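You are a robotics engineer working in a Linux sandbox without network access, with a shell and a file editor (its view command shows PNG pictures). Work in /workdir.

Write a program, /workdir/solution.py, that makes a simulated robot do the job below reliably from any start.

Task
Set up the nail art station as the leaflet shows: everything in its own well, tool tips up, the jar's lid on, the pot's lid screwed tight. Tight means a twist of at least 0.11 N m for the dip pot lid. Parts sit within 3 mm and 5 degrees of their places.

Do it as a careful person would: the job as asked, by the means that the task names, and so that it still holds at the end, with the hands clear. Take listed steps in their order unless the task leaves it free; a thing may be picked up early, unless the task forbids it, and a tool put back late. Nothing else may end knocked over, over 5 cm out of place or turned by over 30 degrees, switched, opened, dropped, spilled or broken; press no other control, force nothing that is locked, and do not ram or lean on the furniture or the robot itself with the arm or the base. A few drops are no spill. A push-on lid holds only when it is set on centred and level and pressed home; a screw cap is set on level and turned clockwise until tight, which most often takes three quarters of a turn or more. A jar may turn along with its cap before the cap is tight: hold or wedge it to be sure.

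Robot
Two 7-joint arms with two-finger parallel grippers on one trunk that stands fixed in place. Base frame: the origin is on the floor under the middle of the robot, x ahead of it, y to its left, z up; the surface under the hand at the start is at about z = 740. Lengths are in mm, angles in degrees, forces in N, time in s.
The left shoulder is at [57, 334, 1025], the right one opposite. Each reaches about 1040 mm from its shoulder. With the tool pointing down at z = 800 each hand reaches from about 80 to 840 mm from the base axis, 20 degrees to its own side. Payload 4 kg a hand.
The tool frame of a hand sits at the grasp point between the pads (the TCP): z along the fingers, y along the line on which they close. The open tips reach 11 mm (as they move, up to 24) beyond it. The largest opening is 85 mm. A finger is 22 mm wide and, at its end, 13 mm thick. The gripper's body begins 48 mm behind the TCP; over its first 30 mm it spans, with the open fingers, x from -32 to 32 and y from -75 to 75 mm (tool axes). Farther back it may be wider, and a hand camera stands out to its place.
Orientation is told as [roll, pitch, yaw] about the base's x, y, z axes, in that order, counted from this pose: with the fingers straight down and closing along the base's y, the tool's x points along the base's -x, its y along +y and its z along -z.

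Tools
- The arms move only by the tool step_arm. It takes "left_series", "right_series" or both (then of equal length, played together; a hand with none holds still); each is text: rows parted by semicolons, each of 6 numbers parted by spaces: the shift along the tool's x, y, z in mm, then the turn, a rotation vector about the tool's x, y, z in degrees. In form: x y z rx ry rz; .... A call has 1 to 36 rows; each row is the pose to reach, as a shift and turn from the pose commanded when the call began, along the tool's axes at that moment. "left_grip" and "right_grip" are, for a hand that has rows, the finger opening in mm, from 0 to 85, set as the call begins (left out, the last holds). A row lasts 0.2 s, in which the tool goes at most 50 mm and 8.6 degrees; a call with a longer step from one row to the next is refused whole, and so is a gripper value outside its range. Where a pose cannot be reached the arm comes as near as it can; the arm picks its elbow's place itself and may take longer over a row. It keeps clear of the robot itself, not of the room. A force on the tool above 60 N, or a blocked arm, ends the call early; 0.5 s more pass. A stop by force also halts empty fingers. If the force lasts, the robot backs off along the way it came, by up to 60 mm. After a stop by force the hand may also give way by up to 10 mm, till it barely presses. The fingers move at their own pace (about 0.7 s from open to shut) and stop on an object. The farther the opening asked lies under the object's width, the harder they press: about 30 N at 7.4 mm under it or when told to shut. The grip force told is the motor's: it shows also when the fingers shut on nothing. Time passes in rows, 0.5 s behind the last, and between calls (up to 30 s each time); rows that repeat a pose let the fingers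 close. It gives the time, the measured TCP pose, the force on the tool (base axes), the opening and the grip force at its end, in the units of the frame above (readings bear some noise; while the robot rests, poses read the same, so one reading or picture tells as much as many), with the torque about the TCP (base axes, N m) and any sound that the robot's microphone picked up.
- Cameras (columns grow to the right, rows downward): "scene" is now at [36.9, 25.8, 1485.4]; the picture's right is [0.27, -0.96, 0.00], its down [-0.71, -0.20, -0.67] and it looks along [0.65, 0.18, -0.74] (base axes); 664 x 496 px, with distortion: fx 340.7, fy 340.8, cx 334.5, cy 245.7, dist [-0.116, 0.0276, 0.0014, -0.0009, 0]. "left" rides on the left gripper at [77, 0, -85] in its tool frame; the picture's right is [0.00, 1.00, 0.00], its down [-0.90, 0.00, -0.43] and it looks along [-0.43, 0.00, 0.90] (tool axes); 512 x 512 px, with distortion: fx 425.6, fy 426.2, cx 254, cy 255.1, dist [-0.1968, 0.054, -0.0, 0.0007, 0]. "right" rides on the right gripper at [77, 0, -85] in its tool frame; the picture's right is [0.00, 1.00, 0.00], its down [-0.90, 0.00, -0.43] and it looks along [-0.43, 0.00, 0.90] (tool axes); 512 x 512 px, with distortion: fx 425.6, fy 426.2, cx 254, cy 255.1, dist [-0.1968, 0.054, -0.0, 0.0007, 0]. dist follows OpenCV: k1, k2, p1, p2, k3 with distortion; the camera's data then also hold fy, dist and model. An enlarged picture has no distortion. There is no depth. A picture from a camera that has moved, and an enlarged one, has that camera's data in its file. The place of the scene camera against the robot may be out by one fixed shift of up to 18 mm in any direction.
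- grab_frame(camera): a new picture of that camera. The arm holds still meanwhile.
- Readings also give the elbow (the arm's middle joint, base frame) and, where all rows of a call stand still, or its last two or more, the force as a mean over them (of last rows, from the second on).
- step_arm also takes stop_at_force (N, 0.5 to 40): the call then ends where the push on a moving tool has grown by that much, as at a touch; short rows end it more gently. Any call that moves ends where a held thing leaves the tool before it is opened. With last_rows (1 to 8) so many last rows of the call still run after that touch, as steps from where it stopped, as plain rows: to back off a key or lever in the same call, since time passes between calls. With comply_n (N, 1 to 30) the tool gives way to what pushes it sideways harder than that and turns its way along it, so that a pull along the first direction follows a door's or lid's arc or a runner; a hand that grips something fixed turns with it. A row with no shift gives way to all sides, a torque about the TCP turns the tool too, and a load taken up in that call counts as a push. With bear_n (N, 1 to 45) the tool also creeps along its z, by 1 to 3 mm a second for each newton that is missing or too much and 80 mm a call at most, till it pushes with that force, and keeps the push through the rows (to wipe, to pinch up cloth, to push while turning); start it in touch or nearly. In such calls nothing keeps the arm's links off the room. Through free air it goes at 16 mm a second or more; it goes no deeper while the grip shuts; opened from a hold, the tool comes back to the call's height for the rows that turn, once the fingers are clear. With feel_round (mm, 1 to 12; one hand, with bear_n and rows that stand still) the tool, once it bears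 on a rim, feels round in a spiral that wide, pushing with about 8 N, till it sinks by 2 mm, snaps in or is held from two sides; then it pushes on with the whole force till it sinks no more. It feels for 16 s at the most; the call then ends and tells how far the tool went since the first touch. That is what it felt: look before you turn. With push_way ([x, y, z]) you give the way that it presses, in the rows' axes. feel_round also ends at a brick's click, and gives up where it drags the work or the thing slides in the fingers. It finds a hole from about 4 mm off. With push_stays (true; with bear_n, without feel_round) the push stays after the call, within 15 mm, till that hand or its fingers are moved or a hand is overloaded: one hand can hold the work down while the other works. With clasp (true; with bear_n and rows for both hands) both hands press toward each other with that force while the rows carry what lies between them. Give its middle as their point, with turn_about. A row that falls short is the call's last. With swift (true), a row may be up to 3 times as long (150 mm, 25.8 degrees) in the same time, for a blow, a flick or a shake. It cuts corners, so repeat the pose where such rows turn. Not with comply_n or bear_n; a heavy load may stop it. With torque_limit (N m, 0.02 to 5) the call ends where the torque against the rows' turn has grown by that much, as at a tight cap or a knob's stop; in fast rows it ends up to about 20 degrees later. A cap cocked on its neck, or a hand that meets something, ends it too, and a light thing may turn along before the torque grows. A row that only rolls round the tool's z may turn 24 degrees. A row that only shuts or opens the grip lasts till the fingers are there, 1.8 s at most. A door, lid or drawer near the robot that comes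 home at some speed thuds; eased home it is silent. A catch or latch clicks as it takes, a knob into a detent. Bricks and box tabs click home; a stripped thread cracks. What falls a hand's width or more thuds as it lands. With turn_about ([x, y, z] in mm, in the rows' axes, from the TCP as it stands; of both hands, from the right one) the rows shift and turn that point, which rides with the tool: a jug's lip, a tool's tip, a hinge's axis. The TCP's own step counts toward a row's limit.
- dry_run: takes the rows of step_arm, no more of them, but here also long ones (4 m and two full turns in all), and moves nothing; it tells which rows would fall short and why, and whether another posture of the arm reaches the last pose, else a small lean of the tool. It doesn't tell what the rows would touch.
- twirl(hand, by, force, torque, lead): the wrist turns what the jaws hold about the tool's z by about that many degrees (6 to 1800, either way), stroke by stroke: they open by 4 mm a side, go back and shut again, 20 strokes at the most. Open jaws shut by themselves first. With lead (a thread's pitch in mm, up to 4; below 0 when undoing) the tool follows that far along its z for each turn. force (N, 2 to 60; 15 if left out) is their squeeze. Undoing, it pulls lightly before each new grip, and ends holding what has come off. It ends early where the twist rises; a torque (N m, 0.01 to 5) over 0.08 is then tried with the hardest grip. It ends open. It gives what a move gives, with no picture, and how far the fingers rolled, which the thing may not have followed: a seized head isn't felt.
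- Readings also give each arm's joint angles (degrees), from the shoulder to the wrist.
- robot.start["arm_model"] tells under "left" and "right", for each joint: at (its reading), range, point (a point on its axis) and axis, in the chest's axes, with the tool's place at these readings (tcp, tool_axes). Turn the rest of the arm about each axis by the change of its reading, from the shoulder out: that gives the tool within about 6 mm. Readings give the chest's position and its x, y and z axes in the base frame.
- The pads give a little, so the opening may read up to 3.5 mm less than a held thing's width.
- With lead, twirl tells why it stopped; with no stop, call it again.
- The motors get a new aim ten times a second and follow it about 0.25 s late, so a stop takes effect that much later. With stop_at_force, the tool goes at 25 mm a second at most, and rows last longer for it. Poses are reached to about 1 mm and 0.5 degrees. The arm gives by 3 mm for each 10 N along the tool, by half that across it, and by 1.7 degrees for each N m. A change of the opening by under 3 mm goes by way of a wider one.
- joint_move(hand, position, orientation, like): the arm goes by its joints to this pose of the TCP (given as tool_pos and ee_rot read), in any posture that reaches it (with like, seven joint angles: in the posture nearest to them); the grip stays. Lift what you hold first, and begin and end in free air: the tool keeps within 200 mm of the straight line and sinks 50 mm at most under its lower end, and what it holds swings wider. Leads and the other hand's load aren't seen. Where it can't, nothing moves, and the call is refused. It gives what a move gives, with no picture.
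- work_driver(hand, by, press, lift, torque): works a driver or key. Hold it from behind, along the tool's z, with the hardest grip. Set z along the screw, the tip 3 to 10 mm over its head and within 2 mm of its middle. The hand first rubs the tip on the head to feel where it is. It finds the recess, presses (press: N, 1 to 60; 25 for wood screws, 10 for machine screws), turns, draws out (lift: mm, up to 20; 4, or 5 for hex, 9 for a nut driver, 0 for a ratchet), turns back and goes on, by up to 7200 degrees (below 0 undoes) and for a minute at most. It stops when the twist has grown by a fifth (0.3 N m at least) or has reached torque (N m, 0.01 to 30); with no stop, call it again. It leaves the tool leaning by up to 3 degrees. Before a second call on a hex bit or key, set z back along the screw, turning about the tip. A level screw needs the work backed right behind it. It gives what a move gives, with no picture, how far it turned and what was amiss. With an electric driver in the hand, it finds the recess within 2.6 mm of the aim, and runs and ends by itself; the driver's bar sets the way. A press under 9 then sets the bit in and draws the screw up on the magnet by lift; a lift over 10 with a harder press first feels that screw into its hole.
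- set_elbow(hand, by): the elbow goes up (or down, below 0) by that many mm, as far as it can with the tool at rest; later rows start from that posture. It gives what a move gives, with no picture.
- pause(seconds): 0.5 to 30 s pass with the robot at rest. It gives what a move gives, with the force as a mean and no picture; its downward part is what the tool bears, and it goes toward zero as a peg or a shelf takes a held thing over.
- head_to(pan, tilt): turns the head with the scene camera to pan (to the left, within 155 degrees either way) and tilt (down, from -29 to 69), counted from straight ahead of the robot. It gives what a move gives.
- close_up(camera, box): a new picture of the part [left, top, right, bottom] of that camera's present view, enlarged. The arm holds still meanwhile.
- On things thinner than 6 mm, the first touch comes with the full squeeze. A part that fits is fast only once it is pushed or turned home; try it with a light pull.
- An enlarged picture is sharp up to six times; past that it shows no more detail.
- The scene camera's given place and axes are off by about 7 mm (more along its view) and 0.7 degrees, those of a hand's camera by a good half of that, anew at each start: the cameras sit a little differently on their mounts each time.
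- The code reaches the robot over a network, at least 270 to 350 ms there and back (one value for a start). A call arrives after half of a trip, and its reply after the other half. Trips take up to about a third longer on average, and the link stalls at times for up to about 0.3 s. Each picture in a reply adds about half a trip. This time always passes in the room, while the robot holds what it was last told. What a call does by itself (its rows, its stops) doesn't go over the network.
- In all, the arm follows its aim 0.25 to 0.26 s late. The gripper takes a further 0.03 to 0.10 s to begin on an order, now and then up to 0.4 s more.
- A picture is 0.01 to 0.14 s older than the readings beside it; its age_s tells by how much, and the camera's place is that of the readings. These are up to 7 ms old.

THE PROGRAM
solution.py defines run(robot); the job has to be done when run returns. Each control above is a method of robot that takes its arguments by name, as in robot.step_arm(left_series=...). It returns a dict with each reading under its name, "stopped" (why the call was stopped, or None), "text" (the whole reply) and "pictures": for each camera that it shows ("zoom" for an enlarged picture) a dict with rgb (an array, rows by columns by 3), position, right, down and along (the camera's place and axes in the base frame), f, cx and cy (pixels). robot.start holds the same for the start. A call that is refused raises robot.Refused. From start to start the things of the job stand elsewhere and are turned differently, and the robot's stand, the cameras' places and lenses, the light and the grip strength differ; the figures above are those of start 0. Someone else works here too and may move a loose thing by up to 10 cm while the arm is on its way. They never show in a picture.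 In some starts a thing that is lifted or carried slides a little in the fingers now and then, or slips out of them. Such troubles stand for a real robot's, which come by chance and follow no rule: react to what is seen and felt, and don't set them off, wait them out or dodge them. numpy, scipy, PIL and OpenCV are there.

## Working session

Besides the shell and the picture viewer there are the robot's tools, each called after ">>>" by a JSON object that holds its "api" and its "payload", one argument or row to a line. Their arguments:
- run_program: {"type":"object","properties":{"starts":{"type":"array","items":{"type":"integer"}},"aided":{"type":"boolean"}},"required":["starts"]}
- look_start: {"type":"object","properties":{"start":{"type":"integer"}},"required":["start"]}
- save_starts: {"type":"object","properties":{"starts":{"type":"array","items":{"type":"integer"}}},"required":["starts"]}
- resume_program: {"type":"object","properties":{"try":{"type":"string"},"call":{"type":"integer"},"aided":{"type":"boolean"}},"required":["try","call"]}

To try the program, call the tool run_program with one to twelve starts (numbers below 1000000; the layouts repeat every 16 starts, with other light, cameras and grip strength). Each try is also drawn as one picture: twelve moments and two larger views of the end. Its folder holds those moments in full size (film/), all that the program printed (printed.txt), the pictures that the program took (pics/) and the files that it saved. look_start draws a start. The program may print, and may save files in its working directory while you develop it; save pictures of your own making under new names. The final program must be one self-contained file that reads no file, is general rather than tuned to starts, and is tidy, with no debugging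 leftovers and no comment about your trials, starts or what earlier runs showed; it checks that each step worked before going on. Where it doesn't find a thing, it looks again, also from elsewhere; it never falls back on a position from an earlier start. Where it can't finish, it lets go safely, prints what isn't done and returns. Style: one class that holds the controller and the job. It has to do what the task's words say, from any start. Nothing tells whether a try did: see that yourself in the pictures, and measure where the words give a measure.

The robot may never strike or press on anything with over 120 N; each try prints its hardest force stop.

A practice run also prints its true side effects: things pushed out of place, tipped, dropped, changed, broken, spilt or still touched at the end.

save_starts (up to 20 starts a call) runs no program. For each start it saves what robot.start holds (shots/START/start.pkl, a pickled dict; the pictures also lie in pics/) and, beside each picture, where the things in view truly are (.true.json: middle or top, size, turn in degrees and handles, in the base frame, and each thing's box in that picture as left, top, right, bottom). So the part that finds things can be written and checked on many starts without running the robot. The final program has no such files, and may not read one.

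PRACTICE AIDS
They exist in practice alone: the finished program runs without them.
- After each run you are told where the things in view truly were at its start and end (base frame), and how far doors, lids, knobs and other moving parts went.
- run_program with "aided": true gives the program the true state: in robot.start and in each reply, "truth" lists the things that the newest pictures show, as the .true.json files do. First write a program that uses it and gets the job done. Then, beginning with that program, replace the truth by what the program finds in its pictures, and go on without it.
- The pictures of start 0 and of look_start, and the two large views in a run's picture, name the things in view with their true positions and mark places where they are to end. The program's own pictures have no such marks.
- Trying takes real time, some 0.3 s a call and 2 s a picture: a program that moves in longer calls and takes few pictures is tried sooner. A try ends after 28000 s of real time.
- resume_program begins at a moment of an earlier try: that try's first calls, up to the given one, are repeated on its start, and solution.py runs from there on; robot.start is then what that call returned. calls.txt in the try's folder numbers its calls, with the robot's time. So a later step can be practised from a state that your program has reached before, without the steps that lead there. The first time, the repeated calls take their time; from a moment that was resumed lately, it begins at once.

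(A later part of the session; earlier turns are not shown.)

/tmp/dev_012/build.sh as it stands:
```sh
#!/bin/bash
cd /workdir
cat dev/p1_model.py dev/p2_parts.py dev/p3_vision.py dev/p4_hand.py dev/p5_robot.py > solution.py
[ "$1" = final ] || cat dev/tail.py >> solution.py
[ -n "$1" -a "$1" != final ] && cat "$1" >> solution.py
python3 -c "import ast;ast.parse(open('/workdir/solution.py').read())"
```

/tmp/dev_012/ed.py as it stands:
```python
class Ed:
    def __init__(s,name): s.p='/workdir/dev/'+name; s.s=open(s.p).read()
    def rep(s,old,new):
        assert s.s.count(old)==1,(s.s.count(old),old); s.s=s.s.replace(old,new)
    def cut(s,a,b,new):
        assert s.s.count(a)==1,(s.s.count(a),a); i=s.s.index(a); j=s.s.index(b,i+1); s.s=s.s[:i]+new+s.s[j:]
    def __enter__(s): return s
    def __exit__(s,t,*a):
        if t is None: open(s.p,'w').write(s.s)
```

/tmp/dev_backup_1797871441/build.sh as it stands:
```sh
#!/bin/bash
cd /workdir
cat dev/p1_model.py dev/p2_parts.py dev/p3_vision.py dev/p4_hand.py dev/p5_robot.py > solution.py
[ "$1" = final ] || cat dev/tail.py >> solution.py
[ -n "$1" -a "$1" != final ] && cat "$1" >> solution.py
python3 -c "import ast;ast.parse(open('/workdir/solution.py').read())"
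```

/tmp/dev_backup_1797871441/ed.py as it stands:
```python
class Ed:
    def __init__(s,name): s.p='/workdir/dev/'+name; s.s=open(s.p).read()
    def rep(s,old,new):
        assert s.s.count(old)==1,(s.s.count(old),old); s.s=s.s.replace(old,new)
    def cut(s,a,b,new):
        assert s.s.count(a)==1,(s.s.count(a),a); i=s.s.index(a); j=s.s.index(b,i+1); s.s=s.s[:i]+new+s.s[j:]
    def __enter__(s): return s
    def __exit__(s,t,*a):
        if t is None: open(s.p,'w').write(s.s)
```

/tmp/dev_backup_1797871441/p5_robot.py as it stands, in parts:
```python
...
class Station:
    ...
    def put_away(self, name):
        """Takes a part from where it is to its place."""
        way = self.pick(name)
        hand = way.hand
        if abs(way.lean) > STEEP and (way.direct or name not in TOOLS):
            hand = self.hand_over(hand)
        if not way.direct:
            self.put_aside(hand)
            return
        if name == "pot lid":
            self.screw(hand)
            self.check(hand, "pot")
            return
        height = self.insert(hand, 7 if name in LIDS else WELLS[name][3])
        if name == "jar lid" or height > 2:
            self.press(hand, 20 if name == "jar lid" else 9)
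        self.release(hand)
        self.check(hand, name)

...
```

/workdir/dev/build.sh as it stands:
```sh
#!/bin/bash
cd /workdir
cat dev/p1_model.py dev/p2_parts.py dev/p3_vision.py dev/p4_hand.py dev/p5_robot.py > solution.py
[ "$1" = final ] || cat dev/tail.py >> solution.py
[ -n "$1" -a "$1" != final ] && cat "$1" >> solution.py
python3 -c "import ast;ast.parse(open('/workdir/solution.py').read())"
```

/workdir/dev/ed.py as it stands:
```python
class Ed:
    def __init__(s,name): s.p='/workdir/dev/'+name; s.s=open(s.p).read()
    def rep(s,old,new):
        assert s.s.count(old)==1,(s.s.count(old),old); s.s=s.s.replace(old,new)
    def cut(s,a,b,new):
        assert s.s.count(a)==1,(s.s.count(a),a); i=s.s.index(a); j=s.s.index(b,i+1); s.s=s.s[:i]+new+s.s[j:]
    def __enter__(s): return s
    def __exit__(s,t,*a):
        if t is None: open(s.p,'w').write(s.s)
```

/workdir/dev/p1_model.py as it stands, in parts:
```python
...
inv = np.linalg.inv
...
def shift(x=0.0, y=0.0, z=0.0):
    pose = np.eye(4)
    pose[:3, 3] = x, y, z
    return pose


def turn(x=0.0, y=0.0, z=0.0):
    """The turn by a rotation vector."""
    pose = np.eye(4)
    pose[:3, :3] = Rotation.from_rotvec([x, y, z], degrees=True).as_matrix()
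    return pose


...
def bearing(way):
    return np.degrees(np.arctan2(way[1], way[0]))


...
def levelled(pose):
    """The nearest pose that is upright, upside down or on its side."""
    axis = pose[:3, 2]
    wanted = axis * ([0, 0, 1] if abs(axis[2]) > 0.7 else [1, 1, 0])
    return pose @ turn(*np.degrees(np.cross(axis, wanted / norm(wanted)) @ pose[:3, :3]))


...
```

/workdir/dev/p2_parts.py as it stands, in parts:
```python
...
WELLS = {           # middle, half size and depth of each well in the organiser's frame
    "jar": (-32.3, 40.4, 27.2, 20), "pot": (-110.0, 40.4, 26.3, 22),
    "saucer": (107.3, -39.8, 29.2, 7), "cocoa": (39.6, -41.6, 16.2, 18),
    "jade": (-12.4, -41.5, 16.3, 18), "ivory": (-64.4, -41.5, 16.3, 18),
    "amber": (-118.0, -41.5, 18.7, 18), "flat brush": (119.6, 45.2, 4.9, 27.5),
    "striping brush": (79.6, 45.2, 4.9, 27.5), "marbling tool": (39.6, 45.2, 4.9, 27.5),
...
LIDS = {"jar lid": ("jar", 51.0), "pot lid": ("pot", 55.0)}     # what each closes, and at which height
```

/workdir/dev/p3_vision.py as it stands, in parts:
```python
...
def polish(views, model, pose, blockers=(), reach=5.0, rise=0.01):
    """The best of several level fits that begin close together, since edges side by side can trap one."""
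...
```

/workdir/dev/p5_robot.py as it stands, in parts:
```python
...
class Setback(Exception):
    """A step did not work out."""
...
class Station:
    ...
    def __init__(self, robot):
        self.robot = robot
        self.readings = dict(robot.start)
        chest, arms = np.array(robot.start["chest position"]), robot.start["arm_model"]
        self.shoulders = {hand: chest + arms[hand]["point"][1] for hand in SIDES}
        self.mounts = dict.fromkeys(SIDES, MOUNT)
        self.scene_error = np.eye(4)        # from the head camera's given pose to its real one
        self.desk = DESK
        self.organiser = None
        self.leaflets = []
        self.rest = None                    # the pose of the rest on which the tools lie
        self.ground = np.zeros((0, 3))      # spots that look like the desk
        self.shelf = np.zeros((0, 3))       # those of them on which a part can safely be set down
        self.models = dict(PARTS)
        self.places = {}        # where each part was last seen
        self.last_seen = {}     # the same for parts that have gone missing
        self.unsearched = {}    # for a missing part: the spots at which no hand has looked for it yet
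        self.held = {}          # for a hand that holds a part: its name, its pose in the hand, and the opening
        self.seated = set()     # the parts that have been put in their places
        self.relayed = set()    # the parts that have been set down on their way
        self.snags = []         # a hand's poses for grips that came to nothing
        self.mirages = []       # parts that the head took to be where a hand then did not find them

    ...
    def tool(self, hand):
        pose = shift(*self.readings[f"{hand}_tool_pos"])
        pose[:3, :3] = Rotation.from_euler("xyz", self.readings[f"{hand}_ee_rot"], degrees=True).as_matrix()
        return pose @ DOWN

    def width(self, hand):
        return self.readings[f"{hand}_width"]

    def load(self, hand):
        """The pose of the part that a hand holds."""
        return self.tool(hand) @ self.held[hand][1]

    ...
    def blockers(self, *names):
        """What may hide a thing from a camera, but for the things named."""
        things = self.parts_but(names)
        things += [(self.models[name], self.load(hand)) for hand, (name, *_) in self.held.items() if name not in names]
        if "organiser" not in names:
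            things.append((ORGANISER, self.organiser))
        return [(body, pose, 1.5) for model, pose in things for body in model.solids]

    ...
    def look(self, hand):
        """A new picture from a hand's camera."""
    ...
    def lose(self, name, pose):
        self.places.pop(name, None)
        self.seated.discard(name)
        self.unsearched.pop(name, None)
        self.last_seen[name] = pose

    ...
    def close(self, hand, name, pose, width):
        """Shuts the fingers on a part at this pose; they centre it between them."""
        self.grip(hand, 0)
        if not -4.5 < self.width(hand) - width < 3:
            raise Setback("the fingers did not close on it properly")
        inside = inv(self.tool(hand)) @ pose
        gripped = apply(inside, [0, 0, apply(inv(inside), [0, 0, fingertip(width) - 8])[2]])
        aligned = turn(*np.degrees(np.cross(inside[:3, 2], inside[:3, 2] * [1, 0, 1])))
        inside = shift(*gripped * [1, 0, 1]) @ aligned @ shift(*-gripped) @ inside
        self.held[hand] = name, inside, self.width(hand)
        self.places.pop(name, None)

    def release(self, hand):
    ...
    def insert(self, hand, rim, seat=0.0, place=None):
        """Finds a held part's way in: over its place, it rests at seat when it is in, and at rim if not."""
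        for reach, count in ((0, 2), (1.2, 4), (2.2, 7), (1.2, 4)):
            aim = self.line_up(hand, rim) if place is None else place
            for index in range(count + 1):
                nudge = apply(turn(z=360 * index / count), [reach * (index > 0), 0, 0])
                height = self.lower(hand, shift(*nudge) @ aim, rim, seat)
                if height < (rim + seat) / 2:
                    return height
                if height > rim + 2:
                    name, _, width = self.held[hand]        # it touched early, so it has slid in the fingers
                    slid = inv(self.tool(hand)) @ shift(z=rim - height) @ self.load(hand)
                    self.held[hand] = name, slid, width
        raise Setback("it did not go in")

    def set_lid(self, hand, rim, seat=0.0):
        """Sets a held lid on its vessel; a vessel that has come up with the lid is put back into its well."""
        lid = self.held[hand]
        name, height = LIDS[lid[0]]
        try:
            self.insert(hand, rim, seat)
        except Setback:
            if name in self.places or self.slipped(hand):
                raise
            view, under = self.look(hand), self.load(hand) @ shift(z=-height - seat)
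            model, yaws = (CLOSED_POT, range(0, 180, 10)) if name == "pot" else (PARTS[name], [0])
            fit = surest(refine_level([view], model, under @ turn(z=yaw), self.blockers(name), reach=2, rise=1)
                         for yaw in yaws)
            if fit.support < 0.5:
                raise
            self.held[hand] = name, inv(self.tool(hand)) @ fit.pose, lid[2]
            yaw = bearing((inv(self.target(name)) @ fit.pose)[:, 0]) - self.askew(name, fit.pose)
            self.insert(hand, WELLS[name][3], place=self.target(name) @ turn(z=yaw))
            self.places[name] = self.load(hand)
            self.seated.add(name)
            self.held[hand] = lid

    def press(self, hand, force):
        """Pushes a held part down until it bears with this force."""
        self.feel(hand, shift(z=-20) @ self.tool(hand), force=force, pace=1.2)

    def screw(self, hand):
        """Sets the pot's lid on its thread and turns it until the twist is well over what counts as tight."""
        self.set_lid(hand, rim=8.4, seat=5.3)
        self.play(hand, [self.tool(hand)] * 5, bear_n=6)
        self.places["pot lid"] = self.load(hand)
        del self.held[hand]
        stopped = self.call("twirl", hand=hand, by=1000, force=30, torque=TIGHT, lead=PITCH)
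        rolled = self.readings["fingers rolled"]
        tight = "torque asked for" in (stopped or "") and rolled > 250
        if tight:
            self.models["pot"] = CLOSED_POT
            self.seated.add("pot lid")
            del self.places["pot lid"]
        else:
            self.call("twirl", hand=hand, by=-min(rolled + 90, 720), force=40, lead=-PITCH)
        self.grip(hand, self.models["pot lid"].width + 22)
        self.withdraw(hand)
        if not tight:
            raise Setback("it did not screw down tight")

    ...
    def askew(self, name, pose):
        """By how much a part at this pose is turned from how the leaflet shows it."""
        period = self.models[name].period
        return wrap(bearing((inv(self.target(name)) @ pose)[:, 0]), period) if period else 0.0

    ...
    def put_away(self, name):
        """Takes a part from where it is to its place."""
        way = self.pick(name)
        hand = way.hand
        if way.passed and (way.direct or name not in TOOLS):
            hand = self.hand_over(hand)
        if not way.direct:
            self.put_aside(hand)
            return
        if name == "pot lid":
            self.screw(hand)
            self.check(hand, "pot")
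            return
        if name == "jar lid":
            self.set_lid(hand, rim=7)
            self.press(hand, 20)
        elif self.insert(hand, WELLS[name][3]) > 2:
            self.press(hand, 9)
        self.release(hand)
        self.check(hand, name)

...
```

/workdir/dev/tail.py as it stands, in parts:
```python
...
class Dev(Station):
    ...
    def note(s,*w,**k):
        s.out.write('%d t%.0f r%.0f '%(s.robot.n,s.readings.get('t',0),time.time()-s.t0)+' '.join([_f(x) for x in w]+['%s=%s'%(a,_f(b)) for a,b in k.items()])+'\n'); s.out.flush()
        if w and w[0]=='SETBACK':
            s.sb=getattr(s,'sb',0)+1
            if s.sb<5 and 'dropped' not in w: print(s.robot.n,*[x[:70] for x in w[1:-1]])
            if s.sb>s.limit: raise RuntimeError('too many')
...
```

```bash
cd /workdir/dev
python3 - <<'EOF'
from ed import Ed
import re
src=open('p5_robot.py').read()
a=src.index('    def set_lid('); b=src.index('    def press(')
src=src[:a]+src[b:]
open('p5_robot.py','w').write(src)
with Ed('p5_robot.py') as e:
    e.rep('''        self.seated = set()     # the parts''','''        self.rested = None      # a hand's pose when its load last rested on something
        self.seated = set()     # the parts''')
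    e.rep('''        self.held[hand] = name, inside, self.width(hand)
        self.places.pop(name, None)
''','''        self.held[hand], self.rested = (name, inside, self.width(hand)), self.tool(hand)
        self.places.pop(name, None)
''')
    e.rep('''                height = self.lower(hand, shift(*nudge) @ aim, rim, seat)
''','''                height = self.lower(hand, shift(*nudge) @ aim, rim, seat)
                self.rested = self.tool(hand)
''')
    e.rep('''    def screw(self, hand):
        """Sets the pot's lid on its thread and turns it until the twist is well over what counts as tight."""
        self.set_lid(hand, rim=8.4, seat=5.3)
''','''    def put_pot_back(self, hand):
        """Lowers the pot into its well again if it has come up on the lid in a hand; tells whether it had."""
        lid, stood, target = self.held[hand], self.last_seen["pot"], self.target("pot")
        hanging = levelled(self.tool(hand) @ inv(self.rested) @ stood)
        fit = polish([self.look(hand)], self.models["pot"], hanging, self.blockers("pot"), reach=3, rise=1)
        if fit.support < 0.5:
            return False
        self.held[hand] = "pot", inv(self.tool(hand)) @ fit.pose, lid[2]
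        yaw = bearing((inv(target) @ stood)[:, 0]) - self.askew("pot", stood)
        self.insert(hand, WELLS["pot"][3], place=target @ turn(z=yaw))
        self.places["pot"] = self.load(hand)
        self.seated.add("pot")
        self.held[hand] = lid
        return True

    def screw(self, hand):
        """Sets the pot's lid on its thread and turns it until the twist is well over what counts as tight."""
        try:
            self.insert(hand, rim=8.4, seat=5.3)
        except Setback:
            if "pot" in self.places or not self.put_pot_back(hand):
                raise
''')
    e.rep('''        if name == "jar lid":
            self.set_lid(hand, rim=7)
            self.press(hand, 20)
        elif self.insert(hand, WELLS[name][3]) > 2:
            self.press(hand, 9)
''','''        height = self.insert(hand, 7 if name in LIDS else WELLS[name][3])
        if name == "jar lid" or height > 2:
            self.press(hand, 20 if name == "jar lid" else 9)
''')
EOF
cat > exp7.py <<'EOF'


class Hang(Dev):
    """mode by the organiser's x: lift a caught lid, twirl on the rim, or lose sight of the pot."""
    limit=10
    fake=None
    def line_up(s,hand,rim):
        if s.fake=='done': s.fake=None
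        return super().line_up(hand,rim)
    def lower(s,hand,place,rim,seat):
        if s.fake=='rim' and s.held[hand][0]=='pot lid':
            a=np.random.default_rng(int(s.readings['t']*10)).uniform(0,6.283)
            h=super().lower(hand,shift(2.2*np.cos(a),2.2*np.sin(a))@place,rim,seat)
            s.fake=None; s.note('FAKED rim',h); return 6.0
        h=super().lower(hand,place,rim,seat)
        if s.fake in('lift','done') and s.held[hand][0]=='pot lid' and h<6.8:
            s.fake='done'; s.note('FAKED'); return 8.4
        return h
    def sight_vessel(s,view,name):
        if s.fake=='blind':
            s.fake=None; s.lose(name,s.places[name]); raise Setback('FAKED blind')
        super().sight_vessel(view,name)
    def put_pot_back(s,hand):
        r=super().put_pot_back(hand); s.note('PUT BACK',r); return r
    def undone(s):
        return [n for n in super().undone() if n in('pot','pot lid')]
    def work(s):
        s.fake=MODES[int(np.argmin([abs(s.organiser[0,3]-x)+abs(s.organiser[1,3]-y) for x,y in MODES_AT]))]
        s.note('AGAIN',s.fake); print('mode',s.fake)
        super().work()
MODES_AT=[(517,100),(598,140),(394,-4),(382,-7)]
MODES=['lift']*4
Dev_=Dev; Dev=Hang
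EOF
python3 - <<'EOF'
import glob,json
for s in range(16):
    for f in sorted(glob.glob(f'/workdir/shots/{s}/pics/*scene.true.json'))[:1]:
        d=json.load(open(f)); d=d if isinstance(d,list) else d.get('things',d)
        print(s,[t['centre'] for t in d if t['name']=='desk organiser'])
EOF
```

```text
0 [[557.0, 99.0, 757.0]]
1 [[459.0, 51.0, 757.0]]
2 [[504.0, 8.0, 757.0]]
3 [[394.0, -4.0, 757.0]]
4 [[443.0, 171.0, 757.0]]
5 [[382.0, -7.0, 757.0]]
6 [[498.0, 90.0, 757.0]]
7 [[439.0, 12.0, 757.0]]
8 [[517.0, 100.0, 757.0]]
9 [[427.0, 93.0, 757.0]]
10 [[501.0, 65.0, 757.0]]
11 [[488.0, -45.0, 757.0]]
12 [[522.0, 96.0, 757.0]]
13 [[536.0, -87.0, 757.0]]
14 [[598.0, 140.0, 757.0]]
15 [[508.0, -1.0, 757.0]]
```

```bash
cd /workdir/dev; python3 - <<'EOF'
s=open('exp7.py').read()
s=s.replace("MODES_AT=[(517,100),(598,140),(394,-4),(382,-7)]\nMODES=['lift']*4","MODES_AT=[(517,100),(598,140),(394,-4),(382,-7),(443,171),(536,-87),(459,51),(488,-45)]\nMODES=['lift','lift','rim','rim','rim','blind','lift','rim']")
open('exp7.py','w').write(s)
EOF
./build.sh dev/exp7.py; tail -5 ../solution.py
```

```text
        s.note('AGAIN',s.fake); print('mode',s.fake)
        super().work()
MODES_AT=[(517,100),(598,140),(394,-4),(382,-7),(443,171),(536,-87),(459,51),(488,-45)]
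MODES=['lift','lift','rim','rim','rim','blind','lift','rim']
Dev_=Dev; Dev=Hang
```

>>> {"api": "run_program", "payload": {
  "starts": [152,126,115,117,116,125,113,123],
  "aided": true
}}

```text
start 152: the program ran to its end; ended at 463 s after 142 calls; force stops 0; side effects: none; picture: runs/045_start152/film.png
truly, at the start (base frame, mm): desk organiser middle [517.0, 100.0, 757.0], turned 0.0 degrees; amber polish bottle middle [383.0, -105.0, 778.0], turned 163.0 degrees; ivory polish bottle middle [567.0, -58.0, 778.0], turned 36.0 degrees; jade polish bottle middle [652.0, -161.0, 778.0], turned -123.0 degrees; cocoa polish bottle middle [505.0, -233.0, 778.0], turned 92.0 degrees; mixing saucer middle [486.0, -158.0, 749.0], turned 24.0 degrees; dip pot middle [682.0, 277.0, 772.0], turned 38.0 degrees; wipes jar middle [852.0, 305.0, 769.0], turned 9.0 degrees; wipes jar lid middle [582.0, 403.0, 755.0], turned 10.0 degrees; marbling tool middle [429.0, 305.0, 758.0], turned -85.0 degrees; striping brush middle [436.0, 266.0, 758.0], turned -85.0 degrees; flat brush middle [423.0, 345.0, 758.0], turned -85.0 degrees; dip pot lid middle [612.0, -258.0, 747.0], turned 119.0 degrees; brush rest middle [417.0, 304.0, 749.0], turned -85.0 degrees; teal mailer right inner wall middle [493.0, 504.0, 741.0], turned to -0.0 degrees (shut 90.0, open 0.0); teal mailer right wall top middle [493.0, 535.0, 741.0], turned to -0.0 degrees (shut 90.0, open 0.0)
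truly, at the end (base frame, mm): desk organiser middle [517.0, 100.0, 757.0], turned 0.0 degrees; amber polish bottle middle [383.0, -105.0, 778.0], turned 163.0 degrees; ivory polish bottle middle [567.0, -58.0, 778.0], turned 36.0 degrees; jade polish bottle middle [652.0, -161.0, 778.0], turned -123.0 degrees; cocoa polish bottle middle [505.0, -233.0, 778.0], turned 92.0 degrees; mixing saucer middle [486.0, -158.0, 749.0], turned 24.0 degrees; dip pot middle [407.0, 139.0, 784.0], turned 0.0 degrees; wipes jar middle [852.0, 305.0, 769.0], turned 9.0 degrees; wipes jar lid middle [582.0, 403.0, 755.0], turned 10.0 degrees; marbling tool middle [429.0, 305.0, 758.0], turned -85.0 degrees; striping brush middle [436.0, 266.0, 758.0], turned -85.0 degrees; flat brush middle [423.0, 345.0, 758.0], turned -85.0 degrees; dip pot lid middle [407.0, 139.0, 814.0], turned -1.0 degrees; wrist rest middle [433.0, -520.0, 757.0], turned -92.0 degrees; teal mailer right outer wall middle [493.0, 565.0, 741.0], turned to -0.0 degrees (shut 90.0, open 0.0); teal mailer right wall top middle [493.0, 535.0, 741.0], turned to -0.0 degrees (shut 90.0, open 0.0)
truly, parts that move: teal mailer right inner wall turns from 90 (shut) to 0 (open) degrees: -0 at the start, -0 to -0 on the way, -0 at the end; teal mailer right wall top turns from 90 (shut) to 0 (open) degrees: -0 at the start, -0 to -0 on the way, -0 at the end; teal mailer right outer wall turns from 90 (shut) to 0 (open) degrees: -0 at the start, -0 to -0 on the way, -0 at the end; teal mailer right front ear turns from 90 (shut) to 0 (open) degrees: -0 at the start, -0 to -0 on the way, -0 at the end
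mode lift
42 pot it slipped out of the fingers
57 pot it slipped out of the fingers
The station is set up.

start 126: the program ran to its end; ended at 376 s after 137 calls; force stops 0; side effects: none; picture: runs/045_start126/film.png
truly, at the start (base frame, mm): desk organiser middle [598.0, 140.0, 757.0], turned -90.0 degrees; amber polish bottle middle [465.0, 42.0, 778.0], turned 136.0 degrees; ivory polish bottle middle [592.0, -138.0, 778.0], turned 167.0 degrees; jade polish bottle middle [600.0, -72.0, 778.0], turned -99.0 degrees; cocoa polish bottle middle [717.0, 119.0, 778.0], turned -94.0 degrees; mixing saucer middle [670.0, -68.0, 749.0], turned 28.0 degrees; dip pot middle [780.0, 201.0, 772.0], turned 153.0 degrees; wipes jar middle [673.0, 522.0, 769.0], turned 157.0 degrees; wipes jar lid middle [783.0, 329.0, 755.0], turned 115.0 degrees; marbling tool middle [546.0, 414.0, 758.0], turned -88.0 degrees; striping brush middle [551.0, 374.0, 758.0], turned -88.0 degrees; flat brush middle [544.0, 454.0, 758.0], turned -88.0 degrees; dip pot lid middle [672.0, -179.0, 747.0], turned 120.0 degrees; brush rest middle [534.0, 414.0, 749.0], turned -88.0 degrees
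truly, at the end (base frame, mm): desk organiser middle [598.0, 140.0, 757.0], turned -90.0 degrees; amber polish bottle middle [465.0, 42.0, 778.0], turned 136.0 degrees; ivory polish bottle middle [592.0, -138.0, 778.0], turned 167.0 degrees; jade polish bottle middle [600.0, -72.0, 778.0], turned -99.0 degrees; cocoa polish bottle middle [717.0, 119.0, 778.0], turned -94.0 degrees; mixing saucer middle [670.0, -68.0, 749.0], turned 28.0 degrees; dip pot middle [638.0, 250.0, 784.0], turned 90.0 degrees; wipes jar middle [673.0, 522.0, 769.0], turned 157.0 degrees; wipes jar lid middle [783.0, 329.0, 755.0], turned 115.0 degrees; marbling tool middle [546.0, 414.0, 758.0], turned -88.0 degrees; striping brush middle [551.0, 374.0, 758.0], turned -88.0 degrees; flat brush middle [544.0, 454.0, 758.0], turned -88.0 degrees; dip pot lid middle [638.0, 250.0, 814.0], turned -14.0 degrees; teal mailer right front ear middle [515.0, 674.0, 741.0], turned to -0.0 degrees (shut 90.0, open 0.0); dust collector case middle [583.0, -670.0, 780.0], turned -90.0 degrees; wrist rest middle [533.0, -420.0, 757.0], turned -92.0 degrees
truly, parts that move: teal mailer right front ear turns from 90 (shut) to 0 (open) degrees: -0 at the start, -0 to -0 on the way, -0 at the end; teal mailer right inner wall turns from 90 (shut) to 0 (open) degrees: -0 at the start, -0 to -0 on the way, -0 at the end; teal mailer right wall top turns from 90 (shut) to 0 (open) degrees: -0 at the start, -0 to -0 on the way, -0 at the end
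mode lift
The station is set up.

start 115: the program ran to its end; ended at 318 s after 99 calls; force stops 0; side effects: none; picture: runs/045_start115/film.png
truly, at the start (base frame, mm): desk organiser middle [394.0, -4.0, 757.0], turned -95.0 degrees; amber polish bottle middle [377.0, -233.0, 778.0], turned -26.0 degrees; ivory polish bottle middle [632.0, -244.0, 778.0], turned 57.0 degrees; jade polish bottle middle [304.0, -255.0, 778.0], turned -116.0 degrees; cocoa polish bottle middle [453.0, -204.0, 778.0], turned -144.0 degrees; mixing saucer middle [528.0, -270.0, 749.0], turned 107.0 degrees; dip pot middle [547.0, 22.0, 772.0], turned 134.0 degrees; wipes jar middle [592.0, 351.0, 769.0], turned -135.0 degrees; wipes jar lid middle [575.0, 196.0, 755.0], turned -127.0 degrees; marbling tool middle [405.0, 296.0, 758.0], turned -58.0 degrees; striping brush middle [429.0, 264.0, 758.0], turned -58.0 degrees; flat brush middle [382.0, 329.0, 758.0], turned -58.0 degrees; dip pot lid middle [707.0, -293.0, 747.0], turned 179.0 degrees; station leaflet middle [766.0, 70.0, 873.0], turned -92.0 degrees; brush rest middle [394.0, 289.0, 749.0], turned -58.0 degrees; pleated filter middle [448.0, -515.0, 750.0], turned -94.0 degrees
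truly, at the end (base frame, mm): desk organiser middle [394.0, -4.0, 757.0], turned -95.0 degrees; amber polish bottle middle [377.0, -233.0, 778.0], turned -26.0 degrees; ivory polish bottle middle [632.0, -244.0, 778.0], turned 57.0 degrees; jade polish bottle middle [304.0, -255.0, 778.0], turned -116.0 degrees; cocoa polish bottle middle [453.0, -204.0, 778.0], turned -144.0 degrees; mixing saucer middle [528.0, -270.0, 749.0], turned 107.0 degrees; dip pot middle [443.0, 102.0, 784.0], turned 85.0 degrees; wipes jar middle [592.0, 351.0, 769.0], turned -135.0 degrees; wipes jar lid middle [575.0, 196.0, 755.0], turned -127.0 degrees; marbling tool middle [405.0, 296.0, 758.0], turned -58.0 degrees; striping brush middle [429.0, 264.0, 758.0], turned -58.0 degrees; flat brush middle [382.0, 329.0, 758.0], turned -58.0 degrees; dip pot lid middle [443.0, 102.0, 814.0], turned -24.0 degrees; pleated filter middle [448.0, -515.0, 750.0], turned -94.0 degrees; teal mailer right back ear middle [471.0, 524.0, 741.0], turned to 0.0 degrees (shut 90.0, open 0.0); pleated filter middle [448.0, -630.0, 750.0], turned -85.0 degrees
truly, parts that move: teal mailer right back ear turns from 90 (shut) to 0 (open) degrees: 0 at the start, 0 to 0 on the way, 0 at the end; teal mailer back wall turns from 90 (shut) to 0 (open) degrees: -0 at the start, -0 to -0 on the way, -0 at the end; teal mailer right outer wall turns from 90 (shut) to 0 (open) degrees: -0 at the start, -0 to -0 on the way, -0 at the end
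mode rim
The station is set up.

start 117: the program ran to its end; ended at 309 s after 101 calls; force stops 0; side effects: none; picture: runs/045_start117/film.png
truly, at the start (base frame, mm): desk organiser middle [382.0, -7.0, 757.0], turned -82.0 degrees; amber polish bottle middle [372.0, -246.0, 778.0], turned 5.0 degrees; ivory polish bottle middle [459.0, -223.0, 778.0], turned -91.0 degrees; jade polish bottle middle [383.0, -309.0, 778.0], turned 145.0 degrees; cocoa polish bottle middle [551.0, -95.0, 778.0], turned 157.0 degrees; mixing saucer middle [535.0, -171.0, 749.0], turned 105.0 degrees; dip pot middle [355.0, 418.0, 772.0], turned -51.0 degrees; wipes jar middle [525.0, 417.0, 769.0], turned 57.0 degrees; wipes jar lid middle [716.0, 223.0, 755.0], turned 53.0 degrees; marbling tool middle [452.0, 284.0, 758.0], turned -121.0 degrees; striping brush middle [434.0, 249.0, 758.0], turned -121.0 degrees; flat brush middle [471.0, 320.0, 758.0], turned -121.0 degrees; dip pot lid middle [555.0, 39.0, 747.0], turned -154.0 degrees; brush rest middle [442.0, 291.0, 749.0], turned -121.0 degrees; teal mailer right inner wall middle [393.0, 505.0, 741.0], turned to -0.0 degrees (shut 90.0, open 0.0); station leaflet middle [753.0, -86.0, 873.0], turned -81.0 degrees
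truly, at the end (base frame, mm): desk organiser middle [382.0, -7.0, 757.0], turned -82.0 degrees; amber polish bottle middle [372.0, -246.0, 778.0], turned 5.0 degrees; ivory polish bottle middle [459.0, -223.0, 778.0], turned -91.0 degrees; jade polish bottle middle [383.0, -309.0, 778.0], turned 145.0 degrees; cocoa polish bottle middle [551.0, -95.0, 778.0], turned 157.0 degrees; mixing saucer middle [535.0, -171.0, 749.0], turned 105.0 degrees; dip pot middle [407.0, 109.0, 784.0], turned -82.0 degrees; wipes jar middle [525.0, 417.0, 769.0], turned 57.0 degrees; wipes jar lid middle [716.0, 223.0, 755.0], turned 53.0 degrees; marbling tool middle [452.0, 284.0, 758.0], turned -121.0 degrees; striping brush middle [434.0, 249.0, 758.0], turned -121.0 degrees; flat brush middle [471.0, 320.0, 758.0], turned -121.0 degrees; dip pot lid middle [407.0, 109.0, 814.0], turned -61.0 degrees; pleated filter middle [448.0, -580.0, 750.0], turned -85.0 degrees; teal mailer right back ear middle [471.0, 574.0, 741.0], turned to 0.0 degrees (shut 90.0, open 0.0); teal mailer right outer wall middle [393.0, 565.0, 741.0], turned to -0.0 degrees (shut 90.0, open 0.0)
truly, parts that move: teal mailer right inner wall turns from 90 (shut) to 0 (open) degrees: -0 at the start, -0 to -0 on the way, -0 at the end; teal mailer right back ear turns from 90 (shut) to 0 (open) degrees: 0 at the start, 0 to 0 on the way, 0 at the end; teal mailer right outer wall turns from 90 (shut) to 0 (open) degrees: -0 at the start, -0 to -0 on the way, -0 at the end; teal mailer right wall top turns from 90 (shut) to 0 (open) degrees: -0 at the start, -0 to -0 on the way, -0 at the end
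mode rim
The station is set up.

start 116: the program ran to its end; ended at 288 s after 94 calls; force stops 0; side effects: none; picture: runs/045_start116/film.png
truly, at the start (base frame, mm): desk organiser middle [443.0, 171.0, 757.0], turned -91.0 degrees; amber polish bottle middle [534.0, -34.0, 778.0], turned -23.0 degrees; ivory polish bottle middle [591.0, 233.0, 778.0], turned -29.0 degrees; jade polish bottle middle [490.0, -189.0, 778.0], turned 67.0 degrees; cocoa polish bottle middle [361.0, -179.0, 778.0], turned 176.0 degrees; mixing saucer middle [574.0, -146.0, 749.0], turned 36.0 degrees; dip pot middle [547.0, 513.0, 772.0], turned 9.0 degrees; wipes jar middle [697.0, 423.0, 769.0], turned 165.0 degrees; wipes jar lid middle [591.0, 45.0, 755.0], turned 27.0 degrees; marbling tool middle [505.0, 407.0, 758.0], turned -73.0 degrees; striping brush middle [520.0, 369.0, 758.0], turned -73.0 degrees; flat brush middle [492.0, 445.0, 758.0], turned -73.0 degrees; dip pot lid middle [611.0, 166.0, 747.0], turned 162.0 degrees; brush rest middle [494.0, 403.0, 749.0], turned -73.0 degrees; teal mailer right inner wall middle [443.0, 605.0, 741.0], turned to -0.0 degrees (shut 90.0, open 0.0); teal mailer right wall top middle [443.0, 635.0, 741.0], turned to -0.0 degrees (shut 90.0, open 0.0)
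truly, at the end (base frame, mm): desk organiser middle [443.0, 171.0, 757.0], turned -91.0 degrees; amber polish bottle middle [534.0, -34.0, 778.0], turned -23.0 degrees; ivory polish bottle middle [591.0, 233.0, 778.0], turned -29.0 degrees; jade polish bottle middle [490.0, -189.0, 778.0], turned 67.0 degrees; cocoa polish bottle middle [361.0, -179.0, 778.0], turned 176.0 degrees; mixing saucer middle [574.0, -146.0, 749.0], turned 36.0 degrees; dip pot middle [485.0, 279.0, 784.0], turned -92.0 degrees; wipes jar middle [697.0, 423.0, 769.0], turned 165.0 degrees; wipes jar lid middle [591.0, 45.0, 755.0], turned 27.0 degrees; marbling tool middle [505.0, 407.0, 758.0], turned -73.0 degrees; striping brush middle [520.0, 369.0, 758.0], turned -73.0 degrees; flat brush middle [492.0, 445.0, 758.0], turned -73.0 degrees; dip pot lid middle [485.0, 279.0, 814.0], turned 27.0 degrees; dust collector case middle [433.0, -670.0, 780.0], turned -90.0 degrees; teal mailer right inner wall middle [443.0, 605.0, 741.0], turned to -0.0 degrees (shut 90.0, open 0.0); pleated filter middle [498.0, -480.0, 750.0], turned -85.0 degrees
truly, parts that move: teal mailer right inner wall turns from 90 (shut) to 0 (open) degrees: -0 at the start, -0 to -0 on the way, -0 at the end; teal mailer right wall top turns from 90 (shut) to 0 (open) degrees: -0 at the start, -0 to -0 on the way, -0 at the end; teal mailer right outer wall turns from 90 (shut) to 0 (open) degrees: -0 at the start, -0 to -0 on the way, -0 at the end
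mode rim
The station is set up.

start 125: the program ran to its end; ended at 427 s after 133 calls; force stops 0; side effects: none; picture: runs/045_start125/film.png
truly, at the start (base frame, mm): desk organiser middle [536.0, -87.0, 757.0], turned -92.0 degrees; amber polish bottle middle [488.0, -282.0, 778.0], turned 4.0 degrees; ivory polish bottle middle [706.0, -403.0, 778.0], turned 74.0 degrees; jade polish bottle middle [636.0, -398.0, 778.0], turned -111.0 degrees; cocoa polish bottle middle [487.0, -350.0, 778.0], turned 59.0 degrees; mixing saucer middle [679.0, -206.0, 749.0], turned 118.0 degrees; dip pot middle [662.0, 290.0, 772.0], turned 85.0 degrees; wipes jar middle [714.0, 98.0, 769.0], turned 90.0 degrees; wipes jar lid middle [730.0, -14.0, 755.0], turned 54.0 degrees; marbling tool middle [588.0, 193.0, 758.0], turned -94.0 degrees; striping brush middle [589.0, 153.0, 758.0], turned -94.0 degrees; flat brush middle [590.0, 233.0, 758.0], turned -94.0 degrees; dip pot lid middle [704.0, -102.0, 747.0], turned 113.0 degrees; brush rest middle [576.0, 194.0, 749.0], turned -94.0 degrees; teal mailer right inner wall middle [543.0, 404.0, 741.0], turned to -0.0 degrees (shut 90.0, open 0.0); teal mailer right wall top middle [543.0, 435.0, 741.0], turned to -0.0 degrees (shut 90.0, open 0.0)
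truly, at the end (base frame, mm): desk organiser middle [536.0, -87.0, 757.0], turned -92.0 degrees; amber polish bottle middle [488.0, -282.0, 778.0], turned 4.0 degrees; ivory polish bottle middle [706.0, -403.0, 778.0], turned 74.0 degrees; jade polish bottle middle [636.0, -398.0, 778.0], turned -111.0 degrees; cocoa polish bottle middle [487.0, -350.0, 778.0], turned 59.0 degrees; mixing saucer middle [679.0, -206.0, 749.0], turned 118.0 degrees; dip pot middle [580.0, 21.0, 784.0], turned 88.0 degrees; wipes jar middle [714.0, 98.0, 769.0], turned 90.0 degrees; wipes jar lid middle [730.0, -14.0, 755.0], turned 54.0 degrees; marbling tool middle [588.0, 193.0, 758.0], turned -94.0 degrees; striping brush middle [589.0, 153.0, 758.0], turned -94.0 degrees; flat brush middle [590.0, 233.0, 758.0], turned -94.0 degrees; dip pot lid middle [580.0, 21.0, 814.0], turned -39.0 degrees; wrist rest middle [483.0, -620.0, 757.0], turned -92.0 degrees; teal mailer front wall middle [464.0, 580.0, 741.0], turned to 0.0 degrees (shut 90.0, open 0.0); teal mailer right front ear middle [465.0, 474.0, 741.0], turned to -0.0 degrees (shut 90.0, open 0.0)
truly, parts that move: teal mailer right inner wall turns from 90 (shut) to 0 (open) degrees: -0 at the start, -0 to -0 on the way, -0 at the end; teal mailer right wall top turns from 90 (shut) to 0 (open) degrees: -0 at the start, -0 to -0 on the way, -0 at the end; teal mailer front wall turns from 90 (shut) to 0 (open) degrees: 0 at the start, 0 to 0 on the way, 0 at the end; teal mailer right front ear turns from 90 (shut) to 0 (open) degrees: -0 at the start, -0 to -0 on the way, -0 at the end
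mode blind
62 pot lid FAKED blind
The station is set up.

start 113: the program ran to its end; ended at 313 s after 105 calls; force stops 0; side effects: none; picture: runs/045_start113/film.png
truly, at the start (base frame, mm): desk organiser middle [459.0, 51.0, 757.0], turned -85.0 degrees; amber polish bottle middle [448.0, -176.0, 778.0], turned -53.0 degrees; ivory polish bottle middle [623.0, -73.0, 778.0], turned 147.0 degrees; jade polish bottle middle [334.0, -141.0, 778.0], turned -125.0 degrees; cocoa polish bottle middle [631.0, -165.0, 778.0], turned 76.0 degrees; mixing saucer middle [582.0, -281.0, 749.0], turned 25.0 degrees; dip pot middle [626.0, 231.0, 772.0], turned 42.0 degrees; wipes jar middle [347.0, 449.0, 769.0], turned -177.0 degrees; wipes jar lid middle [559.0, 383.0, 755.0], turned 81.0 degrees; marbling tool middle [442.0, 321.0, 758.0], turned -74.0 degrees; striping brush middle [456.0, 283.0, 758.0], turned -74.0 degrees; flat brush middle [429.0, 359.0, 758.0], turned -74.0 degrees; dip pot lid middle [378.0, -253.0, 747.0], turned 118.0 degrees; brush rest middle [430.0, 318.0, 749.0], turned -74.0 degrees; teal mailer right inner wall middle [443.0, 505.0, 741.0], turned to -0.0 degrees (shut 90.0, open 0.0); teal mailer right wall top middle [443.0, 535.0, 741.0], turned to -0.0 degrees (shut 90.0, open 0.0)
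truly, at the end (base frame, mm): desk organiser middle [459.0, 51.0, 757.0], turned -85.0 degrees; amber polish bottle middle [448.0, -176.0, 778.0], turned -53.0 degrees; ivory polish bottle middle [623.0, -73.0, 778.0], turned 147.0 degrees; jade polish bottle middle [334.0, -141.0, 778.0], turned -125.0 degrees; cocoa polish bottle middle [631.0, -165.0, 778.0], turned 76.0 degrees; mixing saucer middle [582.0, -281.0, 749.0], turned 25.0 degrees; dip pot middle [489.0, 164.0, 784.0], turned 94.0 degrees; wipes jar middle [347.0, 449.0, 769.0], turned -177.0 degrees; wipes jar lid middle [559.0, 383.0, 755.0], turned 81.0 degrees; marbling tool middle [442.0, 321.0, 758.0], turned -74.0 degrees; striping brush middle [456.0, 283.0, 758.0], turned -74.0 degrees; flat brush middle [429.0, 359.0, 758.0], turned -74.0 degrees; dip pot lid middle [489.0, 164.0, 814.0], turned -13.0 degrees; wrist rest middle [383.0, -520.0, 757.0], turned -92.0 degrees; teal mailer right outer wall middle [443.0, 565.0, 741.0], turned to -0.0 degrees (shut 90.0, open 0.0); pleated filter middle [498.0, -580.0, 750.0], turned -85.0 degrees
truly, parts that move: teal mailer right inner wall turns from 90 (shut) to 0 (open) degrees: -0 at the start, -0 to -0 on the way, -0 at the end; teal mailer right wall top turns from 90 (shut) to 0 (open) degrees: -0 at the start, -0 to -0 on the way, -0 at the end; teal mailer right outer wall turns from 90 (shut) to 0 (open) degrees: -0 at the start, -0 to -0 on the way, -0 at the end
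mode lift
The station is set up.

start 123: the program ran to its end; ended at 1135 s after 268 calls; force stops 0; side effects: none; picture: runs/045_start123/film.png
truly, at the start (base frame, mm): desk organiser middle [488.0, -45.0, 757.0], turned -91.0 degrees; amber polish bottle middle [369.0, -193.0, 778.0], turned -173.0 degrees; ivory polish bottle middle [533.0, -431.0, 778.0], turned 168.0 degrees; jade polish bottle middle [421.0, -370.0, 778.0], turned 178.0 degrees; cocoa polish bottle middle [364.0, 15.0, 778.0], turned -90.0 degrees; mixing saucer middle [552.0, -309.0, 749.0], turned -48.0 degrees; dip pot middle [662.0, 151.0, 772.0], turned 51.0 degrees; wipes jar middle [616.0, 235.0, 769.0], turned 159.0 degrees; wipes jar lid middle [632.0, -204.0, 755.0], turned 127.0 degrees; marbling tool middle [473.0, 252.0, 758.0], turned -110.0 degrees; striping brush middle [462.0, 213.0, 758.0], turned -110.0 degrees; flat brush middle [485.0, 290.0, 758.0], turned -110.0 degrees; dip pot lid middle [464.0, -277.0, 747.0], turned 1.0 degrees; brush rest middle [462.0, 256.0, 749.0], turned -110.0 degrees; teal mailer right inner wall middle [493.0, 404.0, 741.0], turned to -0.0 degrees (shut 90.0, open 0.0); teal mailer right wall top middle [493.0, 435.0, 741.0], turned to -0.0 degrees (shut 90.0, open 0.0)
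truly, at the end (base frame, mm): desk organiser middle [488.0, -45.0, 757.0], turned -91.0 degrees; amber polish bottle middle [369.0, -193.0, 778.0], turned -173.0 degrees; ivory polish bottle middle [533.0, -431.0, 778.0], turned 168.0 degrees; jade polish bottle middle [421.0, -370.0, 778.0], turned 178.0 degrees; cocoa polish bottle middle [364.0, 15.0, 778.0], turned -90.0 degrees; mixing saucer middle [552.0, -309.0, 749.0], turned -48.0 degrees; dip pot middle [531.0, 63.0, 784.0], turned 88.0 degrees; wipes jar middle [616.0, 235.0, 769.0], turned 159.0 degrees; wipes jar lid middle [632.0, -204.0, 755.0], turned 127.0 degrees; marbling tool middle [473.0, 252.0, 758.0], turned -110.0 degrees; striping brush middle [462.0, 213.0, 758.0], turned -110.0 degrees; flat brush middle [485.0, 290.0, 758.0], turned -110.0 degrees; dip pot lid middle [529.0, -16.0, 761.0], turned 112.0 degrees; wrist rest middle [433.0, -620.0, 757.0], turned -92.0 degrees; teal mailer middle [493.0, 580.0, 741.0], turned -90.0 degrees; teal mailer front wall middle [414.0, 580.0, 741.0], turned to 0.0 degrees (shut 90.0, open 0.0)
truly, parts that move: teal mailer right inner wall turns from 90 (shut) to 0 (open) degrees: -0 at the start, -0 to -0 on the way, -0 at the end; teal mailer right wall top turns from 90 (shut) to 0 (open) degrees: -0 at the start, -0 to -0 on the way, -0 at the end; teal mailer front wall turns from 90 (shut) to 0 (open) degrees: 0 at the start, 0 to 0 on the way, 0 at the end; teal mailer right front ear turns from 90 (shut) to 0 (open) degrees: -0 at the start, -0 to -0 on the way, -0 at the end; teal mailer right lid wing turns from 90 (shut) to 0 (open) degrees: 0 at the start, 0 to 0 on the way, 0 at the end
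mode rim
75 pot lid it did not screw down tight
86 pot lid the fingers did not close on it properly
94 pot lid no hand can get hold of it
107 pot lid it is not where it was
Not done: pot lid.
```

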